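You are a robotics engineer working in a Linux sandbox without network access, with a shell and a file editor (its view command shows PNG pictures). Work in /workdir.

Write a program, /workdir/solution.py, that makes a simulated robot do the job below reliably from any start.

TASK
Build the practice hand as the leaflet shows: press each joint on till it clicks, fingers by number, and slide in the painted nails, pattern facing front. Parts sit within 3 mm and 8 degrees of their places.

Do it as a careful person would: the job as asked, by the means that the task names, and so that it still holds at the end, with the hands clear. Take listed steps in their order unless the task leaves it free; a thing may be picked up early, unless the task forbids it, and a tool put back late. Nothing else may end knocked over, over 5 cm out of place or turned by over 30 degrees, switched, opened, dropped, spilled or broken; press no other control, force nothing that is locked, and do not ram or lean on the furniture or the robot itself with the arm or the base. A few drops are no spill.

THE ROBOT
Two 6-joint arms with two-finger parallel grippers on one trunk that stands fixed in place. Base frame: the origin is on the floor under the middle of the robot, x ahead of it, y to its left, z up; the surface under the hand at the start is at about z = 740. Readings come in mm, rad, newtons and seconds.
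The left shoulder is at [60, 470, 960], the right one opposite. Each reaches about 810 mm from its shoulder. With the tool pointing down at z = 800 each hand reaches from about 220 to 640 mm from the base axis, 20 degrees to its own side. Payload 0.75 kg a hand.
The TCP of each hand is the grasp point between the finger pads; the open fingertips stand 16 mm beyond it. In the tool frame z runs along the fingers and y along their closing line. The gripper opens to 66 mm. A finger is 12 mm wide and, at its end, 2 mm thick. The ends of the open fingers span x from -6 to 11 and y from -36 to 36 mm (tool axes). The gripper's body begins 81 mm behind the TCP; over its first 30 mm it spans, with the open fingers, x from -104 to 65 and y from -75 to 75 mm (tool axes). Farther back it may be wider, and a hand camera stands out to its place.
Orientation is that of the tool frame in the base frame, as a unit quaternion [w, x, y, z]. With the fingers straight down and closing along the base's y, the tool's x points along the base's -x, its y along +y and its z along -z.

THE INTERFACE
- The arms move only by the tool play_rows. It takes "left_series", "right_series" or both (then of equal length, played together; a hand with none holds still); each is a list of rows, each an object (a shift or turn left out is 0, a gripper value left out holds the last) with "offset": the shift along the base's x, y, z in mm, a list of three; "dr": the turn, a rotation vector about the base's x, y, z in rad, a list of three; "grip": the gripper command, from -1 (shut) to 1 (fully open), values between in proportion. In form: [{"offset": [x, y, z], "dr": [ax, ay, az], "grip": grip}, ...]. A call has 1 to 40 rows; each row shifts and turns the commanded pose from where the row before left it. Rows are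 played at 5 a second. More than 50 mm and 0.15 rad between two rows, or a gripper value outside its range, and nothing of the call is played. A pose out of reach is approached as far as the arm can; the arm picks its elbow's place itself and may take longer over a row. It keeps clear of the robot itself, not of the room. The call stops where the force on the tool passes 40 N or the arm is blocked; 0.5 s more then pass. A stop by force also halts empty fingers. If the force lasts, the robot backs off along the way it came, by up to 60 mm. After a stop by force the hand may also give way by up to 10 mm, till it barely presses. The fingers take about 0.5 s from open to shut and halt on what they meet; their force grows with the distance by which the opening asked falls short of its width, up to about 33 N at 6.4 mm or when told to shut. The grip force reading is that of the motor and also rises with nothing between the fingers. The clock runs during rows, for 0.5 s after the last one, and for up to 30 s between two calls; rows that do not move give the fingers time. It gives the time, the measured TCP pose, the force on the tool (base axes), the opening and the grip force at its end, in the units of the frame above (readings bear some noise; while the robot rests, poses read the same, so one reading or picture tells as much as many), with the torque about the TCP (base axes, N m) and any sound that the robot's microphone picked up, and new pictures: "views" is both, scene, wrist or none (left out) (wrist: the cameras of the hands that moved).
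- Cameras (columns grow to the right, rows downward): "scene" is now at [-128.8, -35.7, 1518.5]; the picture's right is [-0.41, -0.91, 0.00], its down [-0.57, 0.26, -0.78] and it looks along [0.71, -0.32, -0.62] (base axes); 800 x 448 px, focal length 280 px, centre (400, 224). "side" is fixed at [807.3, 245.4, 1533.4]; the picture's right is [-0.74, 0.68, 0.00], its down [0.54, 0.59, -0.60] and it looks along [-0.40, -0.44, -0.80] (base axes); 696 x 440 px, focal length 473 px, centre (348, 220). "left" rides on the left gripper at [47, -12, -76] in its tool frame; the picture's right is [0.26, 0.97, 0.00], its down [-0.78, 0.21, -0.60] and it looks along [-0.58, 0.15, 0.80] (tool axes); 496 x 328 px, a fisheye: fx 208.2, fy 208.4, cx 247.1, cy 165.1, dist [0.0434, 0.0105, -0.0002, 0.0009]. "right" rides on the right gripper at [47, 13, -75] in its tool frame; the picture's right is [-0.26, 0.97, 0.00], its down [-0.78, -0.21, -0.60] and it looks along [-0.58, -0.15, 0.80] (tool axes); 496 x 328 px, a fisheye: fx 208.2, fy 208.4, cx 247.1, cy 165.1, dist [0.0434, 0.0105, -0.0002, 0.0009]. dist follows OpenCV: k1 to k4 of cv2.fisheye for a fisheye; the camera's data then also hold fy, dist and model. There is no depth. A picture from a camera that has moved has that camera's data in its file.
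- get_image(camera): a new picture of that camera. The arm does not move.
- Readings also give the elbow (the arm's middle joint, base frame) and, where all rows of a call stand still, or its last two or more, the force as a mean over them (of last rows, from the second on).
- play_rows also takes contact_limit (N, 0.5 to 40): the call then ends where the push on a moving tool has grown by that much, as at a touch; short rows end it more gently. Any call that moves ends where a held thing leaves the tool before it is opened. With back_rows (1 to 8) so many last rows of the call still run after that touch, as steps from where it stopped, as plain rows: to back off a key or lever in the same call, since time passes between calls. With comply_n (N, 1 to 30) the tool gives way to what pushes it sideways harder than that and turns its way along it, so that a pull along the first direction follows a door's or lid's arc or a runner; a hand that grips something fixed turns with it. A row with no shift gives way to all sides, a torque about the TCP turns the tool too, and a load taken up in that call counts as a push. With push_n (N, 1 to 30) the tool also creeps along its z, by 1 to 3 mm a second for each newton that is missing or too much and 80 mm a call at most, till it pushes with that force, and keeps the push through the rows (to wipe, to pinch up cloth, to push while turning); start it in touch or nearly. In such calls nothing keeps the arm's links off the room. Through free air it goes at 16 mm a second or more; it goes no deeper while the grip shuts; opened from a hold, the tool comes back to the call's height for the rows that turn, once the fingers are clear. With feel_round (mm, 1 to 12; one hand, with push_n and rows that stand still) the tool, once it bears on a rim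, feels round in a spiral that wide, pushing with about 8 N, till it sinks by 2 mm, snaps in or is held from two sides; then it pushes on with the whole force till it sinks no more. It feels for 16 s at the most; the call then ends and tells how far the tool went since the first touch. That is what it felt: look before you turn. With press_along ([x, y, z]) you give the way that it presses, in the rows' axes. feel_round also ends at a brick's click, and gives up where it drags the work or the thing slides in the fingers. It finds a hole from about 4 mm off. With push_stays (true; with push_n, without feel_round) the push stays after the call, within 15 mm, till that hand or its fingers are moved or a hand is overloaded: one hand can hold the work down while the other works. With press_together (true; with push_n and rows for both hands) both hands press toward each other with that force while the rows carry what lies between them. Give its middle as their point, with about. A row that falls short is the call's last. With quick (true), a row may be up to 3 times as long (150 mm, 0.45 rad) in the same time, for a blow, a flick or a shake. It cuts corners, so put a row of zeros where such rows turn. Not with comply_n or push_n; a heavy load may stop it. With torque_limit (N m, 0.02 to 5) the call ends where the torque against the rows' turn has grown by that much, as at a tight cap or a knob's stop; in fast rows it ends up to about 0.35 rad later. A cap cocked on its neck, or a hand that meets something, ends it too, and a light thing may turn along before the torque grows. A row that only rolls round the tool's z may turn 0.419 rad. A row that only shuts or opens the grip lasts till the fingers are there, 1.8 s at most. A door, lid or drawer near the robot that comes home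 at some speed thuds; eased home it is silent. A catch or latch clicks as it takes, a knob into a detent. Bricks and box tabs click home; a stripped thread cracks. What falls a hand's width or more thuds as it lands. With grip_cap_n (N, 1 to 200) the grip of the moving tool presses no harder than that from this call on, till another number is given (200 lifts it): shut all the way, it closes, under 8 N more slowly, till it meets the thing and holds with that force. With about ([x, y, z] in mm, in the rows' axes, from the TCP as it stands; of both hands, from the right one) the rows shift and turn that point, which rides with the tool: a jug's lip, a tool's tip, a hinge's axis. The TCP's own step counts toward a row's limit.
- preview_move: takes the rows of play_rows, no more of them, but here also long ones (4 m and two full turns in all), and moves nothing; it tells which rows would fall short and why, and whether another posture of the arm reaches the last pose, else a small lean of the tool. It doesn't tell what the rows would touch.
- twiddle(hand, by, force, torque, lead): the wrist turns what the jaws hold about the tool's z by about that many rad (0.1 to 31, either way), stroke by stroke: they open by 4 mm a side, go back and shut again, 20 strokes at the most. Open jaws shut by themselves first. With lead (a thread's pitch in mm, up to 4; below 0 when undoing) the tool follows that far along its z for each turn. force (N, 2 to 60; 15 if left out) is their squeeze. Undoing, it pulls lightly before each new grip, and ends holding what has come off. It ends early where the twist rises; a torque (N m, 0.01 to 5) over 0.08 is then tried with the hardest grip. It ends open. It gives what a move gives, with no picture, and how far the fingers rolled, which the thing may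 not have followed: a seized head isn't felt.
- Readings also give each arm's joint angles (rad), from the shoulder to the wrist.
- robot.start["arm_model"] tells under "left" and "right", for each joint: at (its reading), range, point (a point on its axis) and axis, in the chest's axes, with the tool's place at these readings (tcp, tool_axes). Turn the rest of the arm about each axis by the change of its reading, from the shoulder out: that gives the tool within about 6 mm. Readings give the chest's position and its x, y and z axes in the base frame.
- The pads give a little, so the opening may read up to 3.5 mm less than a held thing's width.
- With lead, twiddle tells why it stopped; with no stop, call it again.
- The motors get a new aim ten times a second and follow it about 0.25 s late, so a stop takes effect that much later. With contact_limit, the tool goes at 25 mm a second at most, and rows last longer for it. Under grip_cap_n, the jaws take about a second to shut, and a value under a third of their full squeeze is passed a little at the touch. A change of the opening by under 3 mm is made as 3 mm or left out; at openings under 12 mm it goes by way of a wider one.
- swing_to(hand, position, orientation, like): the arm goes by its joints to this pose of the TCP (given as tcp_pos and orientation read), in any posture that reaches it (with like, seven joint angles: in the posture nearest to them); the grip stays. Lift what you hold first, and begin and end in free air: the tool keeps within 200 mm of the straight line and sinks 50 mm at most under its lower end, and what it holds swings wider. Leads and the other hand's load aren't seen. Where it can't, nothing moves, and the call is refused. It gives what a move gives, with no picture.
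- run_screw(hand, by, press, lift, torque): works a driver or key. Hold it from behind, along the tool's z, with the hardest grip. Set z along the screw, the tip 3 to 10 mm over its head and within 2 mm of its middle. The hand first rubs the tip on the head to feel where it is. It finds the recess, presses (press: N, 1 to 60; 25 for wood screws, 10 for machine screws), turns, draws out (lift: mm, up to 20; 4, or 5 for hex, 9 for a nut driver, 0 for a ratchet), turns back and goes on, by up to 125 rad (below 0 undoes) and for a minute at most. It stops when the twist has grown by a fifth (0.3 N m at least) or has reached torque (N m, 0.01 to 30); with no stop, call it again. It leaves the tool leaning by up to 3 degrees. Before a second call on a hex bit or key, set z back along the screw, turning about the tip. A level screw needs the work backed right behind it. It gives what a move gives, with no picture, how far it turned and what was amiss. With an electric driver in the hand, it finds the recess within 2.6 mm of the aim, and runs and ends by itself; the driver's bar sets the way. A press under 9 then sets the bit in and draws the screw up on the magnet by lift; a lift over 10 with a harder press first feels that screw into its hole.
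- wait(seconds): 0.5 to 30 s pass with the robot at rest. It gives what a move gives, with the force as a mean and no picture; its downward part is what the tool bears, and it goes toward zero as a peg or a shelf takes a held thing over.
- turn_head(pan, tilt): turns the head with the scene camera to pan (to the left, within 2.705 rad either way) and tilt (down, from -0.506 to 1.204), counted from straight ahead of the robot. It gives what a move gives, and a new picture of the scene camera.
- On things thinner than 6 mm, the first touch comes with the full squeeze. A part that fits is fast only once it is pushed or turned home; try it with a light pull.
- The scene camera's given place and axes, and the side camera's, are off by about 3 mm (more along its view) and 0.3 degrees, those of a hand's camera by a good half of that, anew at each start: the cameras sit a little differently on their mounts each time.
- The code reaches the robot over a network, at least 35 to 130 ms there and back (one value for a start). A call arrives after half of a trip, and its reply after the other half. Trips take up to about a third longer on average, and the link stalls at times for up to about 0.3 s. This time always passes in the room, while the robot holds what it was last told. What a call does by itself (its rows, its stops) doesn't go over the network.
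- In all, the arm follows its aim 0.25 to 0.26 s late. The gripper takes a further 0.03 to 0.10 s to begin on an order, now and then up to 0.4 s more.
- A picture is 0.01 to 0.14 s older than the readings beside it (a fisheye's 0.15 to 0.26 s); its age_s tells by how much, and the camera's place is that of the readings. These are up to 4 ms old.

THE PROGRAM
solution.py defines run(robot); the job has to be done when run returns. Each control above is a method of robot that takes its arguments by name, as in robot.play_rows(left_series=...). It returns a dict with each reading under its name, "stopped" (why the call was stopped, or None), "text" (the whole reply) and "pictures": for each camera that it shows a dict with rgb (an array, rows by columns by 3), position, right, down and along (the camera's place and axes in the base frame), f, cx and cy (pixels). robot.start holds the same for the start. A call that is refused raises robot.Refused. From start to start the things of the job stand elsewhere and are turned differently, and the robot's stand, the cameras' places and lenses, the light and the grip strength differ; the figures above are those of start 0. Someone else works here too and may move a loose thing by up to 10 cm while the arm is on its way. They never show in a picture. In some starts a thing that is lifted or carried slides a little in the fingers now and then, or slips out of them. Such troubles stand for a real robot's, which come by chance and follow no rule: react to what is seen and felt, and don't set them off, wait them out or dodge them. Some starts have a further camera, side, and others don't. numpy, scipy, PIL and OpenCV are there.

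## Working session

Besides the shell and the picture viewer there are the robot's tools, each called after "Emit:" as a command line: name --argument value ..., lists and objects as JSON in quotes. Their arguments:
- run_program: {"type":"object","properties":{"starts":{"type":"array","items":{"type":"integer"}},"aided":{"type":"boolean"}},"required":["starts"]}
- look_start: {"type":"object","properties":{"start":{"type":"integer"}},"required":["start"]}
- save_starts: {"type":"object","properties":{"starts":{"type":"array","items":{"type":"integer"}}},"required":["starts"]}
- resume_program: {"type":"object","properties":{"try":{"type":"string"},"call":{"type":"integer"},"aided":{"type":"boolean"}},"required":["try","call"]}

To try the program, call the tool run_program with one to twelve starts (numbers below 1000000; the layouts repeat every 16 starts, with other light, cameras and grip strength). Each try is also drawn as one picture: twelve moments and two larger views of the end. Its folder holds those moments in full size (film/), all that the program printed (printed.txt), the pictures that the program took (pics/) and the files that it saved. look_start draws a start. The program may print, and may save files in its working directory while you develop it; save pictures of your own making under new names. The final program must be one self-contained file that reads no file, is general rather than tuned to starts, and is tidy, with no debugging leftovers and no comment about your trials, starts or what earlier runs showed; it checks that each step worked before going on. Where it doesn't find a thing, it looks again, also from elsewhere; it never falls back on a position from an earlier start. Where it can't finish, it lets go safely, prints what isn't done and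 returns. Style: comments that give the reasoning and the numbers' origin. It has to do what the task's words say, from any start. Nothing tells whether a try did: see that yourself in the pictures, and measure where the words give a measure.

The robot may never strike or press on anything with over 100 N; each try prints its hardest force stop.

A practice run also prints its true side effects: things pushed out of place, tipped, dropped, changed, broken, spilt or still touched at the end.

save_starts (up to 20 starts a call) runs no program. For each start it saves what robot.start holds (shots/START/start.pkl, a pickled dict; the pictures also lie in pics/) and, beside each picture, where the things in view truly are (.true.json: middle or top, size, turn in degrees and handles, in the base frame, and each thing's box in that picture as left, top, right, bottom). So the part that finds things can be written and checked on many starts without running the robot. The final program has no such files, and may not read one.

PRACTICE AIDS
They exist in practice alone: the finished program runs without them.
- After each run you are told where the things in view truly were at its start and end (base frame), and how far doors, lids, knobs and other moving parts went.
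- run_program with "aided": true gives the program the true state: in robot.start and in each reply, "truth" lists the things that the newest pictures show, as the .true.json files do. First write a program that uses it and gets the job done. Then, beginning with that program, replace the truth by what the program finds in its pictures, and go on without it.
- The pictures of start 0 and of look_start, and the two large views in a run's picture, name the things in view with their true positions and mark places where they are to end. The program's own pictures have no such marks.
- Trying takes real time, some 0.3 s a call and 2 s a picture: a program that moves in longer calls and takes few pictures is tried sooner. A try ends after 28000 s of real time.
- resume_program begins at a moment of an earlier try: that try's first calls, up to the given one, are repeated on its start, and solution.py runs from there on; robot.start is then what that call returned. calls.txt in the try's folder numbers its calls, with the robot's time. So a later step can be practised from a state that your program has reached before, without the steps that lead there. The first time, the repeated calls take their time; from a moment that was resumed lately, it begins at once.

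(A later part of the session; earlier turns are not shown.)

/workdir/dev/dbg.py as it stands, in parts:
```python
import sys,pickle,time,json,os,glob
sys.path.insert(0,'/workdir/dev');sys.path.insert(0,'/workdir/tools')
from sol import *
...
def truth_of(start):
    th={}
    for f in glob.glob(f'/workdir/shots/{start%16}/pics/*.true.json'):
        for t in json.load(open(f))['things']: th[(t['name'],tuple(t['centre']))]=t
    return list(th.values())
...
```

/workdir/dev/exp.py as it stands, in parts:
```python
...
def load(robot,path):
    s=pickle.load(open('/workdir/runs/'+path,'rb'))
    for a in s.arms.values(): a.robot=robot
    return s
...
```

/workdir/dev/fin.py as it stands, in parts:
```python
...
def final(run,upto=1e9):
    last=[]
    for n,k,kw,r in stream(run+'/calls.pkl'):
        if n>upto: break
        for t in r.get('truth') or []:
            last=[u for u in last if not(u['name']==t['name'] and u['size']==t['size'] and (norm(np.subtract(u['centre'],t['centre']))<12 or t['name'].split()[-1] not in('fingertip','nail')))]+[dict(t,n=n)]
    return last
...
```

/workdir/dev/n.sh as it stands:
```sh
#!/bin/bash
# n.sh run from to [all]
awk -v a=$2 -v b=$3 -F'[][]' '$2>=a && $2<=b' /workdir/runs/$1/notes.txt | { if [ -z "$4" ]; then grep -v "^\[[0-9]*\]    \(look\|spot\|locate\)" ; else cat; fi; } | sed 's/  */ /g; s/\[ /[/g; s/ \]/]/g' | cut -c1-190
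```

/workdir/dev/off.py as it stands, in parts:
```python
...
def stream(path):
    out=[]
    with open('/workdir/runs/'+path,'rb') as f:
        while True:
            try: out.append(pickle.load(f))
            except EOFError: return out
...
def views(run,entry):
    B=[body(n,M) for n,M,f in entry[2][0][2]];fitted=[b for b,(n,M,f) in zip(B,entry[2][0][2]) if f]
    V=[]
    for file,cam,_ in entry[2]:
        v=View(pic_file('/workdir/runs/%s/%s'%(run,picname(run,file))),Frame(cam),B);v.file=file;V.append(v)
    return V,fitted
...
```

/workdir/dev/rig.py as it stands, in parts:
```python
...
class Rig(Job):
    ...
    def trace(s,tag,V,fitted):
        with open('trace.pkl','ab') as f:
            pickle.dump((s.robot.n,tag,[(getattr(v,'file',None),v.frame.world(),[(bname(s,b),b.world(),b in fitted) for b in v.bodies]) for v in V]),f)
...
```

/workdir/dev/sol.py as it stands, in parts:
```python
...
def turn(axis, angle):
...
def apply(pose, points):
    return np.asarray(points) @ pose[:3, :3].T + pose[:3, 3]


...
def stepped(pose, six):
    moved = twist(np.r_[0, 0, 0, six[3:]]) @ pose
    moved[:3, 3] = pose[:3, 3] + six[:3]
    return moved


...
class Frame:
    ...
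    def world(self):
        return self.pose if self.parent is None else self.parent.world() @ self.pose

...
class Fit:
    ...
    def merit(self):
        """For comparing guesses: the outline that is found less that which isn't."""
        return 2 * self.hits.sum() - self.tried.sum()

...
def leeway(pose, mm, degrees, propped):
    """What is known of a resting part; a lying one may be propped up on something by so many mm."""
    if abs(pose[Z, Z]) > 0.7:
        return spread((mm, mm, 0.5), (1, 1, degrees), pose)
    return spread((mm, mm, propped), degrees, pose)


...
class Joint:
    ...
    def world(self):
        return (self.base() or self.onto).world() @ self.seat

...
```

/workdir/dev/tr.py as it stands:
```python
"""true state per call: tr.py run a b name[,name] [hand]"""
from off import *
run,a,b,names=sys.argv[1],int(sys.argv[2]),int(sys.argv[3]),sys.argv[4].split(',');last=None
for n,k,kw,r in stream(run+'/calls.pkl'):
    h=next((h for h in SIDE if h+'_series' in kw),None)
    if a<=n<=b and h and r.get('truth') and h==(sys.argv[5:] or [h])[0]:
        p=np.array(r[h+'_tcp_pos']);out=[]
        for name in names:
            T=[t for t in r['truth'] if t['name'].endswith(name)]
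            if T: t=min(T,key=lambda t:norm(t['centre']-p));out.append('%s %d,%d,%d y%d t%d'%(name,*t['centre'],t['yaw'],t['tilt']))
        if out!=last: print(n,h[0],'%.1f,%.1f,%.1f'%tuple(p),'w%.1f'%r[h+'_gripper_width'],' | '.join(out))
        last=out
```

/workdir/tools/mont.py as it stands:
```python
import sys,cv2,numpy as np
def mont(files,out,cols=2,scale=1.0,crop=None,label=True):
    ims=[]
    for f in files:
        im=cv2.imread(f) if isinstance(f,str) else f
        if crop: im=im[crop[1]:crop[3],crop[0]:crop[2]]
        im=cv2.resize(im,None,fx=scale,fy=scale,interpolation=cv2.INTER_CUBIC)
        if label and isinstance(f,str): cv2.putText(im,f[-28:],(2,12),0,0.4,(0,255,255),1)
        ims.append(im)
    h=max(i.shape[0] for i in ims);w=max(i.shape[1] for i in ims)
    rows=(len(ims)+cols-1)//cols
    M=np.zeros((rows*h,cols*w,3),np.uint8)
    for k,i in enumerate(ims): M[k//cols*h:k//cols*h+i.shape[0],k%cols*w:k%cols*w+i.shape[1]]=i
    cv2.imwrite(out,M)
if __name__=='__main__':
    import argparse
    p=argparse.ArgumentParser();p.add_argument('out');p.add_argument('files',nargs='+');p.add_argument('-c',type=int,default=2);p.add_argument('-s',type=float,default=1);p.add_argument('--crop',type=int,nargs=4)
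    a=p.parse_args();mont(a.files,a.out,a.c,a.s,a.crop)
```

```bash
cd /workdir && python dev/tr.py 045_start23 533 549 tip,thumb left; python dev/tr.py 045_start23 596 620 tip,thumb left;  python dev/tr.py 045_start24 554 571 tip,thumb left; python - <<'E'
import sys; sys.path.insert(0,'/workdir/dev')
from dbg import *
for st in range(16):
    th=[]
    for f in sorted(glob.glob(f'/workdir/shots/{st}/pics/*.true.json')):
        T=[t for t in json.load(open(f))['things'] if t['name'] in('practice fingertip','practice finger','practice thumb')]
        if len(T)>len(th): th=T
    print(st,len(th),' '.join('%s(%d,%d)%s'%(t['name'][9:].replace('fingertip','T').replace('finger','f').replace('thumb','f'),*t['centre'][:2],'L' if t['tilt']>30 else '') for t in th))
print(set(tuple(t['size']) for st in range(16) for t in truth_of(st) if t['name']=='practice fingertip'))
E
```

```text
533 l 540.9,22.2,933.6 w19.0 tip 542,24,933 y-90 t0 | thumb 542,24,860 y-89 t0
534 l 541.6,23.4,930.9 w19.0 tip 543,25,930 y-90 t0 | thumb 542,24,860 y-89 t0
535 l 542.8,23.3,930.8 w19.0 tip 544,25,930 y-89 t1 | thumb 542,24,860 y-89 t0
536 l 540.3,22.3,926.9 w19.0 tip 541,24,926 y-89 t1 | thumb 542,24,860 y-89 t0
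537 l 541.8,23.9,925.5 w19.0 tip 543,26,925 y-89 t1 | thumb 542,24,860 y-89 t0
538 l 540.8,22.3,922.6 w19.0 tip 542,24,922 y-89 t1 | thumb 542,24,860 y-89 t0
539 l 542.0,24.0,919.4 w19.0 tip 543,26,919 y-89 t1 | thumb 542,24,860 y-89 t0
540 l 540.1,22.2,915.3 w18.8 tip 541,24,914 y-89 t2 | thumb 542,24,860 y-89 t0
541 l 542.0,24.1,912.0 w18.8 tip 543,26,911 y-89 t2 | thumb 542,24,859 y-88 t0
542 l 540.5,21.4,909.8 w18.8 tip 542,24,909 y-89 t2 | thumb 542,24,859 y-88 t1
543 l 541.9,21.4,909.8 w18.8 tip 543,24,909 y-89 t2 | thumb 543,24,859 y-88 t2
545 l 541.0,22.3,909.5 w18.8 tip 543,25,909 y-89 t2 | thumb 542,24,859 y-88 t1
547 l 541.0,22.5,909.4 w18.8 tip 542,25,909 y-89 t2 | thumb 542,24,859 y-88 t1
548 l 541.1,23.2,912.8 w18.8 tip 542,25,912 y-89 t1 | thumb 542,24,859 y-88 t0
549 l 543.1,22.8,926.1 w18.8 tip 544,25,926 y-89 t2 | thumb 542,24,859 y-88 t0
596 l 540.9,21.9,941.3 w18.0 tip 541,25,935 y-77 t2 | thumb 542,24,859 y-88 t0
597 l 539.3,20.7,939.5 w18.0 tip 540,24,933 y-77 t2 | thumb 542,24,859 y-88 t0
598 l 540.4,22.4,936.1 w18.0 tip 541,26,930 y-78 t2 | thumb 542,24,859 y-88 t0
599 l 539.3,20.2,935.2 w18.0 tip 540,23,928 y-77 t2 | thumb 542,24,859 y-88 t0
600 l 540.9,22.7,933.1 w18.0 tip 541,26,927 y-78 t2 | thumb 542,24,859 y-88 t0
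601 l 539.4,21.6,931.1 w18.0 tip 540,25,925 y-77 t2 | thumb 542,24,859 y-88 t0
602 l 540.3,21.3,928.6 w18.0 tip 541,25,922 y-78 t2 | thumb 542,24,859 y-88 t0
603 l 539.1,21.9,924.7 w18.0 tip 540,25,918 y-77 t2 | thumb 542,24,859 y-88 t0
604 l 539.2,22.0,918.9 w18.0 tip 540,26,913 y-77 t2 | thumb 542,24,859 y-88 t0
605 l 539.7,21.7,914.8 w18.0 tip 540,26,908 y-77 t2 | thumb 542,24,859 y-88 t0
606 l 541.2,20.0,915.9 w18.0 tip 542,24,909 y-77 t3 | thumb 542,24,860 y-88 t0
607 l 540.6,20.4,915.9 w18.0 tip 541,24,909 y-77 t3 | thumb 542,24,860 y-88 t0
608 l 539.3,21.1,915.8 w18.0 tip 540,25,909 y-77 t3 | thumb 542,25,860 y-88 t1
610 l 539.1,21.1,915.8 w18.0 tip 540,25,909 y-77 t3 | thumb 541,25,860 y-88 t2
611 l 538.2,21.7,917.9 w18.0 tip 539,26,912 y-77 t2 | thumb 541,25,862 y-88 t3
612 l 540.1,20.4,932.4 w18.0 tip 540,24,926 y-77 t3 | thumb 543,24,877 y-88 t3
614 l 336.6,-64.0,787.0 w18.0 tip 343,-62,780 y-139 t1 | thumb 379,-51,759 y-142 t0
615 l 336.4,-63.8,786.6 w18.0 tip 342,-61,780 y-139 t1 | thumb 379,-51,759 y-142 t0
616 l 341.7,-66.2,775.3 w18.0 tip 348,-64,769 y-139 t4 | thumb 379,-51,759 y-142 t0
617 l 338.9,-68.6,768.6 w18.0 tip 345,-66,762 y-139 t4 | thumb 379,-51,759 y-142 t0
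618 l 338.7,-70.5,767.6 w18.0 tip 345,-68,761 y-140 t3 | thumb 379,-51,759 y-142 t0
619 l 338.3,-71.2,768.3 w30.0 tip 343,-68,758 y-143 t0 | thumb 380,-51,759 y-142 t0
620 l 343.6,-67.7,787.6 w30.0 tip 343,-68,758 y-143 t0 | thumb 380,-50,759 y-142 t0
554 l 540.7,28.1,936.8 w17.9 tip 539,25,931 y-87 t1 | thumb 540,25,859 y-88 t0
555 l 541.1,27.5,934.1 w17.9 tip 539,25,929 y-87 t0 | thumb 540,25,859 y-88 t0
556 l 541.6,27.3,932.7 w17.9 tip 539,25,928 y-87 t0 | thumb 540,25,859 y-88 t0
557 l 542.2,28.4,930.6 w17.9 tip 540,26,926 y-87 t0 | thumb 540,25,859 y-88 t0
558 l 542.0,28.3,929.9 w17.9 tip 540,26,925 y-87 t0 | thumb 540,25,859 y-88 t0
559 l 541.6,27.2,926.9 w17.9 tip 539,25,922 y-87 t1 | thumb 540,25,859 y-88 t0
560 l 541.3,27.9,924.0 w17.9 tip 539,25,919 y-87 t1 | thumb 540,25,859 y-88 t0
561 l 541.8,27.9,922.8 w17.9 tip 540,25,918 y-87 t1 | thumb 540,25,859 y-88 t0
562 l 542.2,28.4,919.6 w17.9 tip 540,26,914 y-87 t1 | thumb 540,25,859 y-88 t0
563 l 541.1,27.0,917.2 w17.9 tip 539,24,912 y-87 t1 | thumb 540,25,859 y-88 t0
564 l 542.0,27.4,915.7 w17.5 tip 539,25,911 y-85 t2 | thumb 540,25,859 y-88 t0
565 l 542.5,27.5,915.0 w17.5 tip 540,25,910 y-85 t2 | thumb 540,25,859 y-88 t0
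566 l 542.6,27.6,913.9 w17.9 tip 540,25,909 y-85 t2 | thumb 540,25,859 y-88 t0
567 l 542.4,27.7,913.9 w17.9 tip 539,25,909 y-85 t3 | thumb 540,25,859 y-88 t0
570 l 541.6,27.4,920.1 w17.5 tip 539,25,915 y-85 t2 | thumb 539,25,859 y-88 t0
571 l 544.0,26.9,931.9 w17.5 tip 541,25,927 y-84 t1 | thumb 539,25,859 y-88 t0
0 10 f(471,-427)L T(525,-183)L f(475,-208) T(525,-239)L f(475,-368) T(538,-288) f(475,-248) T(548,-343)L f(475,-288) T(663,-341)L
1 9 f(401,-277)L T(563,-163)L f(475,-158) T(566,-203)L f(475,-318) T(518,-160)L f(475,-198) T(488,-408)L f(475,-238)
2 10 f(412,-299)L T(557,-147)L f(475,-158) T(590,37)L f(475,-318) T(550,-209)L f(475,-198) T(696,-211)L f(475,-238) T(494,-278)L
3 9 f(470,-382)L T(498,69)L f(475,-158) T(521,-152)L f(475,-318) T(573,-160)L f(475,-198) T(681,-308)L f(475,-238)
4 9 f(377,-273)L T(538,-158) f(475,-158) T(573,-209)L f(457,-321)L T(538,-238) f(475,-198) T(678,-248)L f(475,-238)
5 9 f(409,-309)L T(633,-223)L f(475,-158) T(572,-202)L f(475,-318) T(538,-238) f(475,-198) T(513,-378)L f(475,-238)
6 9 f(398,-291)L T(629,-181)L f(475,-158) T(459,-47)L f(475,-318) T(518,-130)L f(475,-198) T(636,-271)L f(475,-238)
7 10 f(424,-317)L T(638,-193)L f(475,-158) T(518,-237)L f(475,-318) T(458,-105)L f(475,-198) T(575,-327)L f(475,-238) T(712,-326)L
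8 9 f(458,-363)L T(581,-202)L f(475,-158) T(560,-162)L f(475,-318) T(518,50)L f(475,-198) T(688,-198)L f(475,-238)
9 9 f(407,-312)L T(583,41)L f(475,-158) T(559,-176)L f(475,-318) T(538,-238) f(475,-198) T(504,-388)L f(475,-238)
10 9 f(447,-274)L T(524,87)L f(490,-144)L T(574,-212)L f(475,-318) T(521,-239)L f(475,-198) T(704,-342)L f(475,-238)
11 10 f(429,-290)L T(558,-173)L f(473,-143)L T(562,-257)L f(475,-318) T(565,48)L f(475,-198) T(600,-378)L f(475,-238) T(712,-267)L
12 9 f(475,-293)L T(636,-182)L f(475,-158) T(538,-198) f(461,-338)L T(550,-231)L f(475,-198) T(616,-347)L f(475,-238)
13 10 f(375,-262)L T(583,44)L f(475,-158) T(538,-198) f(475,-318) T(578,-193)L f(475,-198) T(737,-288)L f(475,-238) T(575,-326)L
14 9 f(394,-260)L T(541,-135)L f(486,-137)L T(580,-130)L f(475,-318) T(577,-201)L f(481,-183)L T(667,-162)L f(475,-238)
15 9 f(420,-285)L T(512,-200)L f(461,-145)L T(546,-218)L f(475,-318) T(462,-103)L f(475,-198) T(727,-335)L f(475,-238)
{(19.0, 17.0, 36.0)}
```

```bash
cd /workdir && python dev/off.py 045_start23 579 587 593 596 532 -t locate -s 5 -z 36 -c 4 -n "tip" 2>&1 | tail -3; dev/n.sh 045_start23 556 597 all | grep -E "locate" | cut -c1-170; python dev/tr.py 045_start23 556 597 tip | head -20
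```

```text
[560] locate tip 43/43 [-0.1 0. -0.5 -1.5 0.9 0.3] [61, 43, 19, 21, 21, 33, 32, 31, 31, 24]
[562] locate tip 50/50 [0. 0. 0. -1.2 0.4 0.3] [70, 54, 21, 25, 35, 37, 47, 47, 41, 39]
[570] locate tip 42/42 [-0.1 0.7 -0.1 0.6 1.3 1.5] [60, 43, 12, 14, 26, 23, 32, 34, 43, 31]
[572] locate tip 36/44 [0.1 0.2 -0.1 -1.3 -0.7 -0.5]
[580] locate tip 64/70 [-0.7 -2.2 -0. 0.3 -0.1 -3.8] [82, 21, 5, 4, 5, 16, 2, -4, 23, 22]
[587] locate tip 48/53 [-0.5 -0.3 0.3 -0.6 -0.1 0.2] [63, 39, -2, -2, 2, 25, 20, 17, 29, 26]
[593] locate tip 40/73 FAILED [-0.8 -0.7 -1. -3.1 2. 0.5] [31, 14, -24, -45, -3, 12, 3, -11, 5, -2]
[593] locate tip 44/72 [-1.3 -1.2 -1.1 -4.3 3.6 1.5] [40, -6, -31, -9, 24, -13, -27]
[596] locate tip 38/72 FAILED [0.2 0. -0. 0. 0.1 -0.1]
[596] locate tip 42/70 [-0.3 -0.3 -0. -0.7 1.2 0.3] [38, -34, -27, 10, 10, -26, -54]
556 l 384.6,30.2,758.7 w30.8 tip 391,34,758 y-136 t0
559 r 455.4,-104.1,805.3 w66.0 tip 458,-105,757 y-144 t91
568 r 457.5,-105.2,764.2 w18.2 tip 458,-106,757 y-143 t91
569 r 456.9,-105.8,783.3 w18.2 tip 458,-106,776 y-144 t91
571 r 355.4,-72.3,789.9 w18.0 tip 347,-63,781 y-174 t2
573 r 354.2,-70.1,779.4 w18.0 tip 345,-61,770 y-171 t2
574 r 354.6,-70.6,771.8 w18.0 tip 346,-62,763 y-170 t2
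575 r 354.9,-70.2,767.0 w18.0 tip 346,-61,758 y-170 t2
576 r 355.6,-70.3,767.1 w30.0 tip 346,-62,758 y-170 t0
578 r 293.7,-466.1,1054.2 w66.0 tip 575,-328,757 y-40 t91
579 l 338.4,-59.6,798.1 w66.0 tip 346,-62,758 y-170 t0
585 l 342.3,-62.3,764.0 w18.8 tip 346,-63,758 y-170 t0
586 l 342.8,-62.1,785.9 w18.8 tip 346,-63,780 y-170 t0
588 l 549.0,15.7,953.9 w18.0 tip 548,19,947 y-77 t6
590 l 538.9,23.0,939.8 w18.0 tip 538,26,933 y-77 t5
591 r 472.9,-82.9,938.1 w66.0 tip 538,27,934 y-77 t5
594 l 541.1,21.8,941.1 w18.0 tip 541,25,935 y-77 t2
597 l 539.3,20.7,939.5 w18.0 tip 540,24,933 y-77 t2
```

View /workdir/v/a.png

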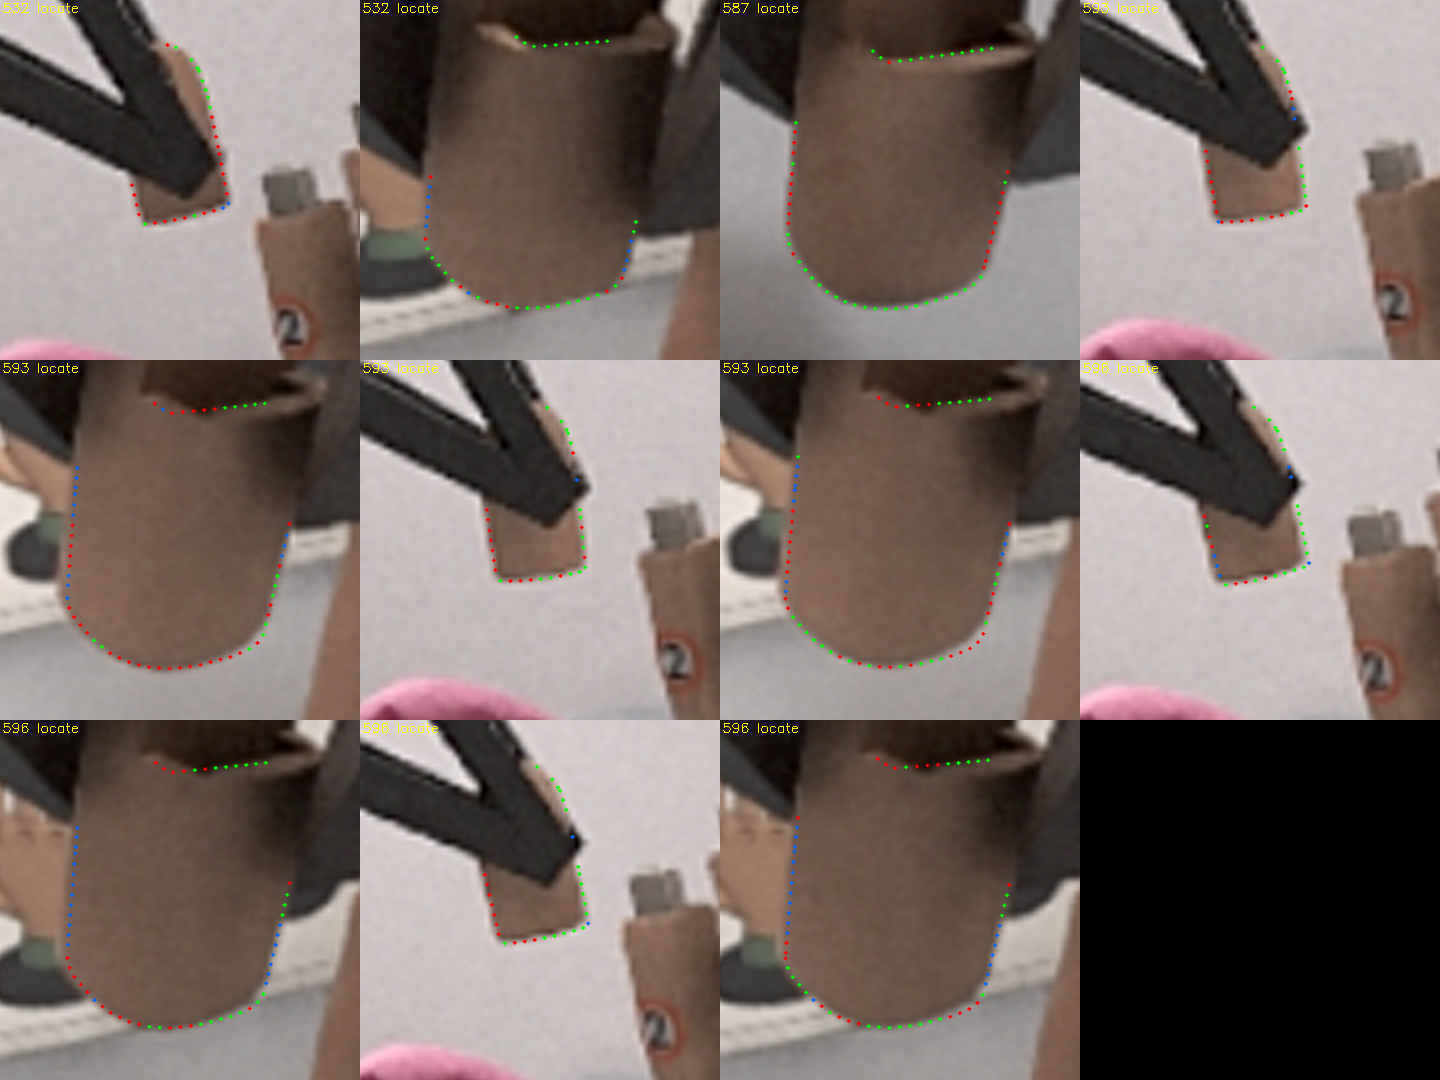

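```bash
cd /workdir && cat > dev/t47.py <<'E'
"""yaw of upright round parts: estimate against truth"""
from off import *
def cases(run):
    T={n:r for n,k,kw,r in stream(run+'/calls.pkl')};out={}
    for e in stream(run+'/trace.pkl'):
        if e[1]!='locate': continue
        name,M=[(n,M) for n,M,f in e[2][0][2] if f][0]
        if name.split()[0] not in('finger','tip') or M[2,2]<0.9: continue
        C=[t for t in T[e[0]].get('truth') or [] if t['name'].split()[-1] in(('fingertip',) if name=='tip' else('finger','thumb')) and t['tilt']<20]
        if not C: continue
        t=min(C,key=lambda t:norm(t['centre']-apply(M,(0,0,t['size'][2]/2))))
        if norm(t['centre']-apply(M,(0,0,t['size'][2]/2)))>12: continue
        w=T[e[0]][('left' if 'left' in e[2][-1][0] else 'right')+'_gripper_width']
        kind='joint' if len(e[2])>1 else 'held' if w<21 else 'rest'
        out[e[0]]=(e,name,M,t['yaw'],kind,w)
    return list(out.values())
def yaw(M): return np.degrees(np.arctan2(M[1,0]-M[0,1],M[0,0]+M[1,1]))
wrap=lambda a:(a+180)%360-180
RUNS=['039_start17','039_start20','044_start20','045_start23','045_start24']
if __name__=='__main__':
    for run in sys.argv[1:] or RUNS:
        line='';last=None
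        for e,name,M,y,kind,w in cases(run):
            if kind=='rest' and last!='rest': print(line);line='%s %d %s:'%(run[-2:],e[0],name)
            line+=' %s%+d'%(kind[0],round(wrap(yaw(M)-y)))+('(%.1f)'%w if kind=='held' else '');last=kind
        print(line)
E
python dev/t47.py | cut -c1-170
```

```text
 h-2(17.5)
17 220 finger 1: r+2 h+0(16.8) j+2 j+1 j+2 j+2 j+3 j+3 j+3 j+10 j+8
17 371 finger 2: r-1 h-1(16.8) j+0 j+0
17 420 finger 3: r-3 h-3(16.8) j-2 j-1
17 453 finger 4: r-3 h-2(15.8) j-2 j-2 j-1
17 494 finger 5: r-3 h-2(16.5) j-140 j-141
 h+1(17.5)
20 196 finger 1: r+3 h+2(17.3) j+2 j+2 j+2
20 239 finger 2: r-2 r-4 h-3(15.9) j-3 j-4 h-47(16.6)
20 292 finger 3: r-1 r-4 h-5(16.7) j-5 j-4 j-2
20 349 finger 4: r-2 h-3(15.9) j-2 j-1 j+1
20 385 finger 5: r-2 h-3(16.7) j-3 j-2
20 419 tip: r+2 h+3(17.8) j+3 j+3 j+4 j+4 j+3 j+0 j-2

20 419 tip: r-1 h+0(17.1) h+11(16.6) j+1 j+1 h+0(18.1) j+1 j+0 h-1(18.0)
20 591 tip: r+1 h+2(17.7) j+3 j+3 j+3 j+3 h+0(18.1)
20 670 tip: r+0 h+1(16.7) j+1 j+2
20 712 tip: r+0 h+1(16.7) j+1 j+1 j+1 j+0
 h-23(17.2)
23 176 finger 1: r-19 h+160(16.8) h+159(16.8)
23 192 finger 1: r-15 r-12 h-8(16.6) j-10 j-10 j-9 j-9 j-9 j-9 j-8 j-11 j-9 j-8 j-9 j-10 j-10 j-7 j-7 j-11 j-8 j-7 j-10 j+0 j+2
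23 340 finger 2: r+0 h+0(16.8) j+1 j+1
23 380 finger 3: r-4 h-3(16.6) j+0 j-1 j-1
23 421 finger 4: r-4 h-4(16.0) j-2 j-2
23 461 finger 5: r-3 h-2(16.6) j-1 j-2 h+2(18.0)
23 519 tip: r+0 h+1(19.0) j+1 j+1 h+0(18.8) h+6(18.0)
23 580 tip: r+1 h+2(18.8) j-10 j-11 j-10 h-10(18.0) h+1(17.6)
23 669 tip: r-1 h+1(18.8) j+0
 h+1(16.7)
24 292 finger 1: r+2 h+3(17.5) j+2 j+3 j+2
24 339 finger 2: r+0 h+1(17.1) j+0 j+0 j+0
24 380 finger 3: r-3 h-2(16.7) j-1 j-1 j+0
24 424 finger 4: r-3 r-4 h-4(16.3) j-1 j-2
24 467 finger 5: r-2 h-2(16.7) j-1 j-1 h+1(17.9)
24 541 tip: r+0 h-1(17.9) j-1 j-2 h-3(17.5) h+5(17.9)
24 615 tip: r+0 h-1(17.9) j-1 j+0 j-1 h+0(18.2)
24 683 tip: r+1 h+2(16.7) j+0 j+2
24 723 tip: r-2 h-3(17.1) j-3 j-2 j+0 h-1(18.2)
24 823 tip: r+2 h+1(16.7) j+1 j+1 j+1 j+1 h-3(17.9)
24 898 tip: r+1 h+2(16.7) j+2 j+2 j+2
```

```bash
cd /workdir && cat > dev/t48.py <<'E'
from t47 import *
def load(kinds=('rest',),names=('finger','tip')):
    out=[]
    for run in RUNS:
        for e,name,M,y,kind,w in cases(run):
            if kind in kinds and name.split()[0] in names:
                try: V,(b,)=views(run,e)
                except Exception as ex: continue
                b.pose=stepped(M,np.r_[0,0,0,0,0,rad(wrap(y-yaw(M)))]);out.append((run,e[0],V,b,b.pose,y))
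    return out
if __name__=='__main__':
  for run,n,V,b,M,y in load():
    line='%s %d %-8s view %4d:'%(run[-2:],n,b.name,np.degrees(np.arctan2(*(inv(M)@V[0].frame.world())[[0,1],3]*[1,-1])))
    for deg in (5,15,30):
        line+=' |'
        for off in (-22,-11,0,11,22):
            b.pose=M@turn(Z,rad(off));f=Fit(V,[b],{b:leeway(b.pose,2,deg,.4)},(6,4,3,2),0)
            line+=' %+3d'%round(wrap(yaw(b.pose)-y))+('/%d'%f.merit() if deg==15 else '')
    print(line)
E
python dev/t48.py
```

```text
17 220 finger 1 view  -67: | -19  -7  +3  +7 +18 |  +3/32  +4/37  +5/38  +5/38  +5/40 |  +5  +5  +5  +5  +5
17 371 finger 2 view   -7: | -14  -5  +0  +2 +15 |  -2/71  -1/73  -1/67  +0/70  +0/65 |  -1  -1  -1  -1  +0
17 420 finger 3 view   67: |  -9  -5  -3  +2 +18 |  -4/64  -4/64  -4/55  -3/58  -3/61 |  -4  -4  -4  -4  -4
17 453 finger 4 view   79: | -19  -5  -3  +5 +19 |  -4/86  -4/87  -4/86  -3/92  -3/81 |  -4  -4  -4  -4  -3
17 494 finger 5 view   79: | -16  -5  -3  +1 +16 |  -4/65  -4/67  -4/66  -4/62  -3/63 |  -4  -4  -4  -4  -4
20 196 finger 1 view  -44: | -21  -5  +2  +5 +17 |  +2/38  +3/37  +3/37  +3/37  +4/41 |  +3  +3  +3  +3  +3
20 239 finger 2 view   80: | -20  -4  -1  +3 +18 |  -3/57  -2/56  -2/56  -2/56  -1/59 |  -2  -2  -2  -2  -2
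20 241 finger 2 view   80: | -21  -7  -3  +4 +20 |  -5/37  -4/48  -4/48  -4/45  -3/48 |  -4  -4  -4  -4  -4
20 292 finger 3 view   16: | -18  -3  -1  +2 +16 |  -1/93  -1/89  -1/87  +0/85  +0/85 |  -1  -1  -1  -1  +0
20 294 finger 3 view   64: | -11  -6  -4  +4 +17 |  -5/59  -4/60  -4/60  -4/58  -4/56 |  -4  -4  -4  -4  -4
20 349 finger 4 view   77: | -21  -5  -3  +7 +19 |  -4/68  -4/79  -3/81  -3/81  -2/81 |  -4  -4  -4  -4  -3
20 385 finger 5 view   62: | -14  -4  -2  +3 +17 |  -3/66  -3/68  -2/68  -2/68  -2/70 |  -3  -2  -2  -2  -2
20 419 tip      view   -8: | -22  -9  +2  +9 +19 | -22/39  -6/49  +4/54  +5/56  +8/54 | -22  -5  +4  +5  +7
20 419 tip      view -134: | -16  -4  -1  +3 +17 |  -2/45  -1/47  -1/47  -1/47  +0/48 |  -1  -1  -1  -1  -1
20 591 tip      view   51: | -12  -2  +2  +4 +19 |  +1/60  +2/62  +2/62  +2/60  +3/62 |  +2  +2  +2  +2  +2
20 670 tip      view   83: | -16  -7  +0  +3 +16 |  -5/65  -1/68  +1/65  +1/67  +1/67 |  -3  +0  +1  +1  +1
20 712 tip      view   78: | -21  -2  +0  +2 +16 | -21/41  +0/72  +0/70  +0/70  +1/70 | -21  +0  +0  +0  +0
23 176 finger 1 view  -55: | -19  -8  +4  +7 +15 |  -3/36  +5/54  +5/54  +6/55  +6/55 |  +5  +5  +5  +5  +6
23 192 finger 1 view   93: | -15  -8  -4  +8 +17 |  -7/69  -6/59  -5/53  -4/56  -5/61 |  -6  -6  -6  -5  -5
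23 194 finger 1 view  -67: | -19  -7  +2  +7 +19 |  +1/26  +3/33  +4/32  +4/38  +5/40 |  +4  +4  +4  +4  +4
23 340 finger 2 view   -8: | -16  -2  +0  +5 +21 |  +0/57  +0/56  +1/53  +2/63  +2/63 |  +0  +1  +1  +1  +1
23 380 finger 3 view   65: |  -7  -5  -4  +1 +18 |  -4/78  -4/79  -4/81  -4/81  -4/76 |  -4  -4  -4  -4  -4
23 421 finger 4 view   79: | -20  -7  -4  +4 +17 |  -5/79  -5/77  -5/79  -5/77  -4/66 |  -5  -5  -5  -5  -5
23 461 finger 5 view   64: | -12  -4  -3  +2 +17 |  -3/54  -3/54  -3/70  -3/70  -3/68 |  -3  -3  -3  -3  -3
23 519 tip      view  -32: | -16  -3  +0  +7 +15 |  -1/57  +0/57  +0/57  +0/57  +2/51 |  +0  +0  +0  +0  +0
23 580 tip      view  -28: | -14  -3  +0  +3 +18 |  -1/53  +0/53  +0/57  +0/59  +1/59 |  +0  +0  +0  +0  +0
23 669 tip      view  -39: | -13  -3  -1  +3 +12 |  -1/57  -1/59  -1/59  -1/59  +0/61 |  -1  -1  -1  -1  -1
24 292 finger 1 view  -53: | -21  -6  +2  +5 +15 |  +1/49  +3/53  +3/50  +3/54  +3/53 |  +3  +3  +3  +3  +3
24 339 finger 2 view   -7: | -10  -2  +0  +2 +19 |  -1/61  -1/61  +0/60  +0/59  +0/56 |  +0  -1  -1  +0  +0
24 380 finger 3 view   66: |  -7  -4  -3  +2 +17 |  -4/71  -4/76  -4/75  -3/73  -3/72 |  -4  -4  -4  -4  -3
24 424 finger 4 view   80: | -20  -8  -3  +5 +19 |  -5/73  -4/77  -4/76  -3/74  -3/69 |  -4  -4  -4  -4  -4
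24 426 finger 4 view   79: | -21  -6  -3  +3 +20 |  -8/55  -5/74  -4/68  -3/64  -3/79 |  -9  -4  -4  -4  -4
24 467 finger 5 view   66: | -10  -4  -2  +2 +16 |  -3/60  -3/59  -2/58  -2/59  -2/56 |  -2  -2  -2  -2  -2
24 541 tip      view  -49: | -20  -4  -1  +3 +14 |  -1/67  -1/68  -1/68  +0/68  +0/68 |  -1  -1  -1  -1  -1
24 615 tip      view  -48: | -19  -4  -2  +2 +16 |  -3/59  -2/59  -2/60  -2/61  -1/60 |  -2  -2  -2  -2  -2
24 683 tip      view   66: | -15  -1  +0  +2 +13 |  +0/70  +0/70  +1/70  +1/70  +1/70 |  +0  +0  +1  +1  +1
24 723 tip      view  -66: | -18  -3  -1  +5 +21 |  -2/53  -2/53  -1/51  -1/49 +19/9 |  -1  -1  -1  -1 +20
24 823 tip      view   81: | -20 -10  +2  +4  +9 | -18/53  +2/80  +3/80  +3/80  +3/80 | -18  +3  +3  +3  +3
24 898 tip      view   82: | -18  -9  +2  +4 +10 | -15/58  +2/79  +2/79  +2/79  +2/79 | -15  +2  +2  +2  +2
```

```bash
cd /workdir; wc -l src/*.py; ls; ls dev | head -100
```

```text
   147 src/a_math.py
   222 src/b_shapes.py
   254 src/c_vision.py
   256 src/d_arm.py
   130 src/e_clearance.py
   239 src/f_parts.py
   230 src/g_finding.py
   174 src/h_bench.py
   160 src/i_scout.py
   277 src/j_hands.py
   155 src/k_job.py
  2244 total
dev
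pics
runs
shots
solution.py
src
start0
tools
v
P.json
P1.0.json
P1.6.json
P2.2.json
P2.json
__pycache__
ba.py
ba2.py
build.py
cal.pkl
dbg.py
ed.py
exp.py
fin.py
kin.py
load.py
n.sh
off.py
ov1.6.pkl
rig.py
shapes.py
show.py
sol.py
src_v1
src_v2
survey0.py
sv.py
t1.py
t10.py
t11.py
t12.py
t13.py
t14.py
t15.py
t16.py
t17.py
t18.py
t19.py
t2.py
t20.py
t21.py
t22.py
t23.py
t24.py
t25.py
t26.py
t3.py
t30.py
t31.py
t32.py
t4.py
t40.py
t41.py
t42.py
t43.py
t44.py
t45.py
t46.py
t47.py
t48.py
t5.py
t6.py
t7.py
t8.py
t9.py
tr.py
vis.py
vw.py
x40.py
x41.py
x42.py
```

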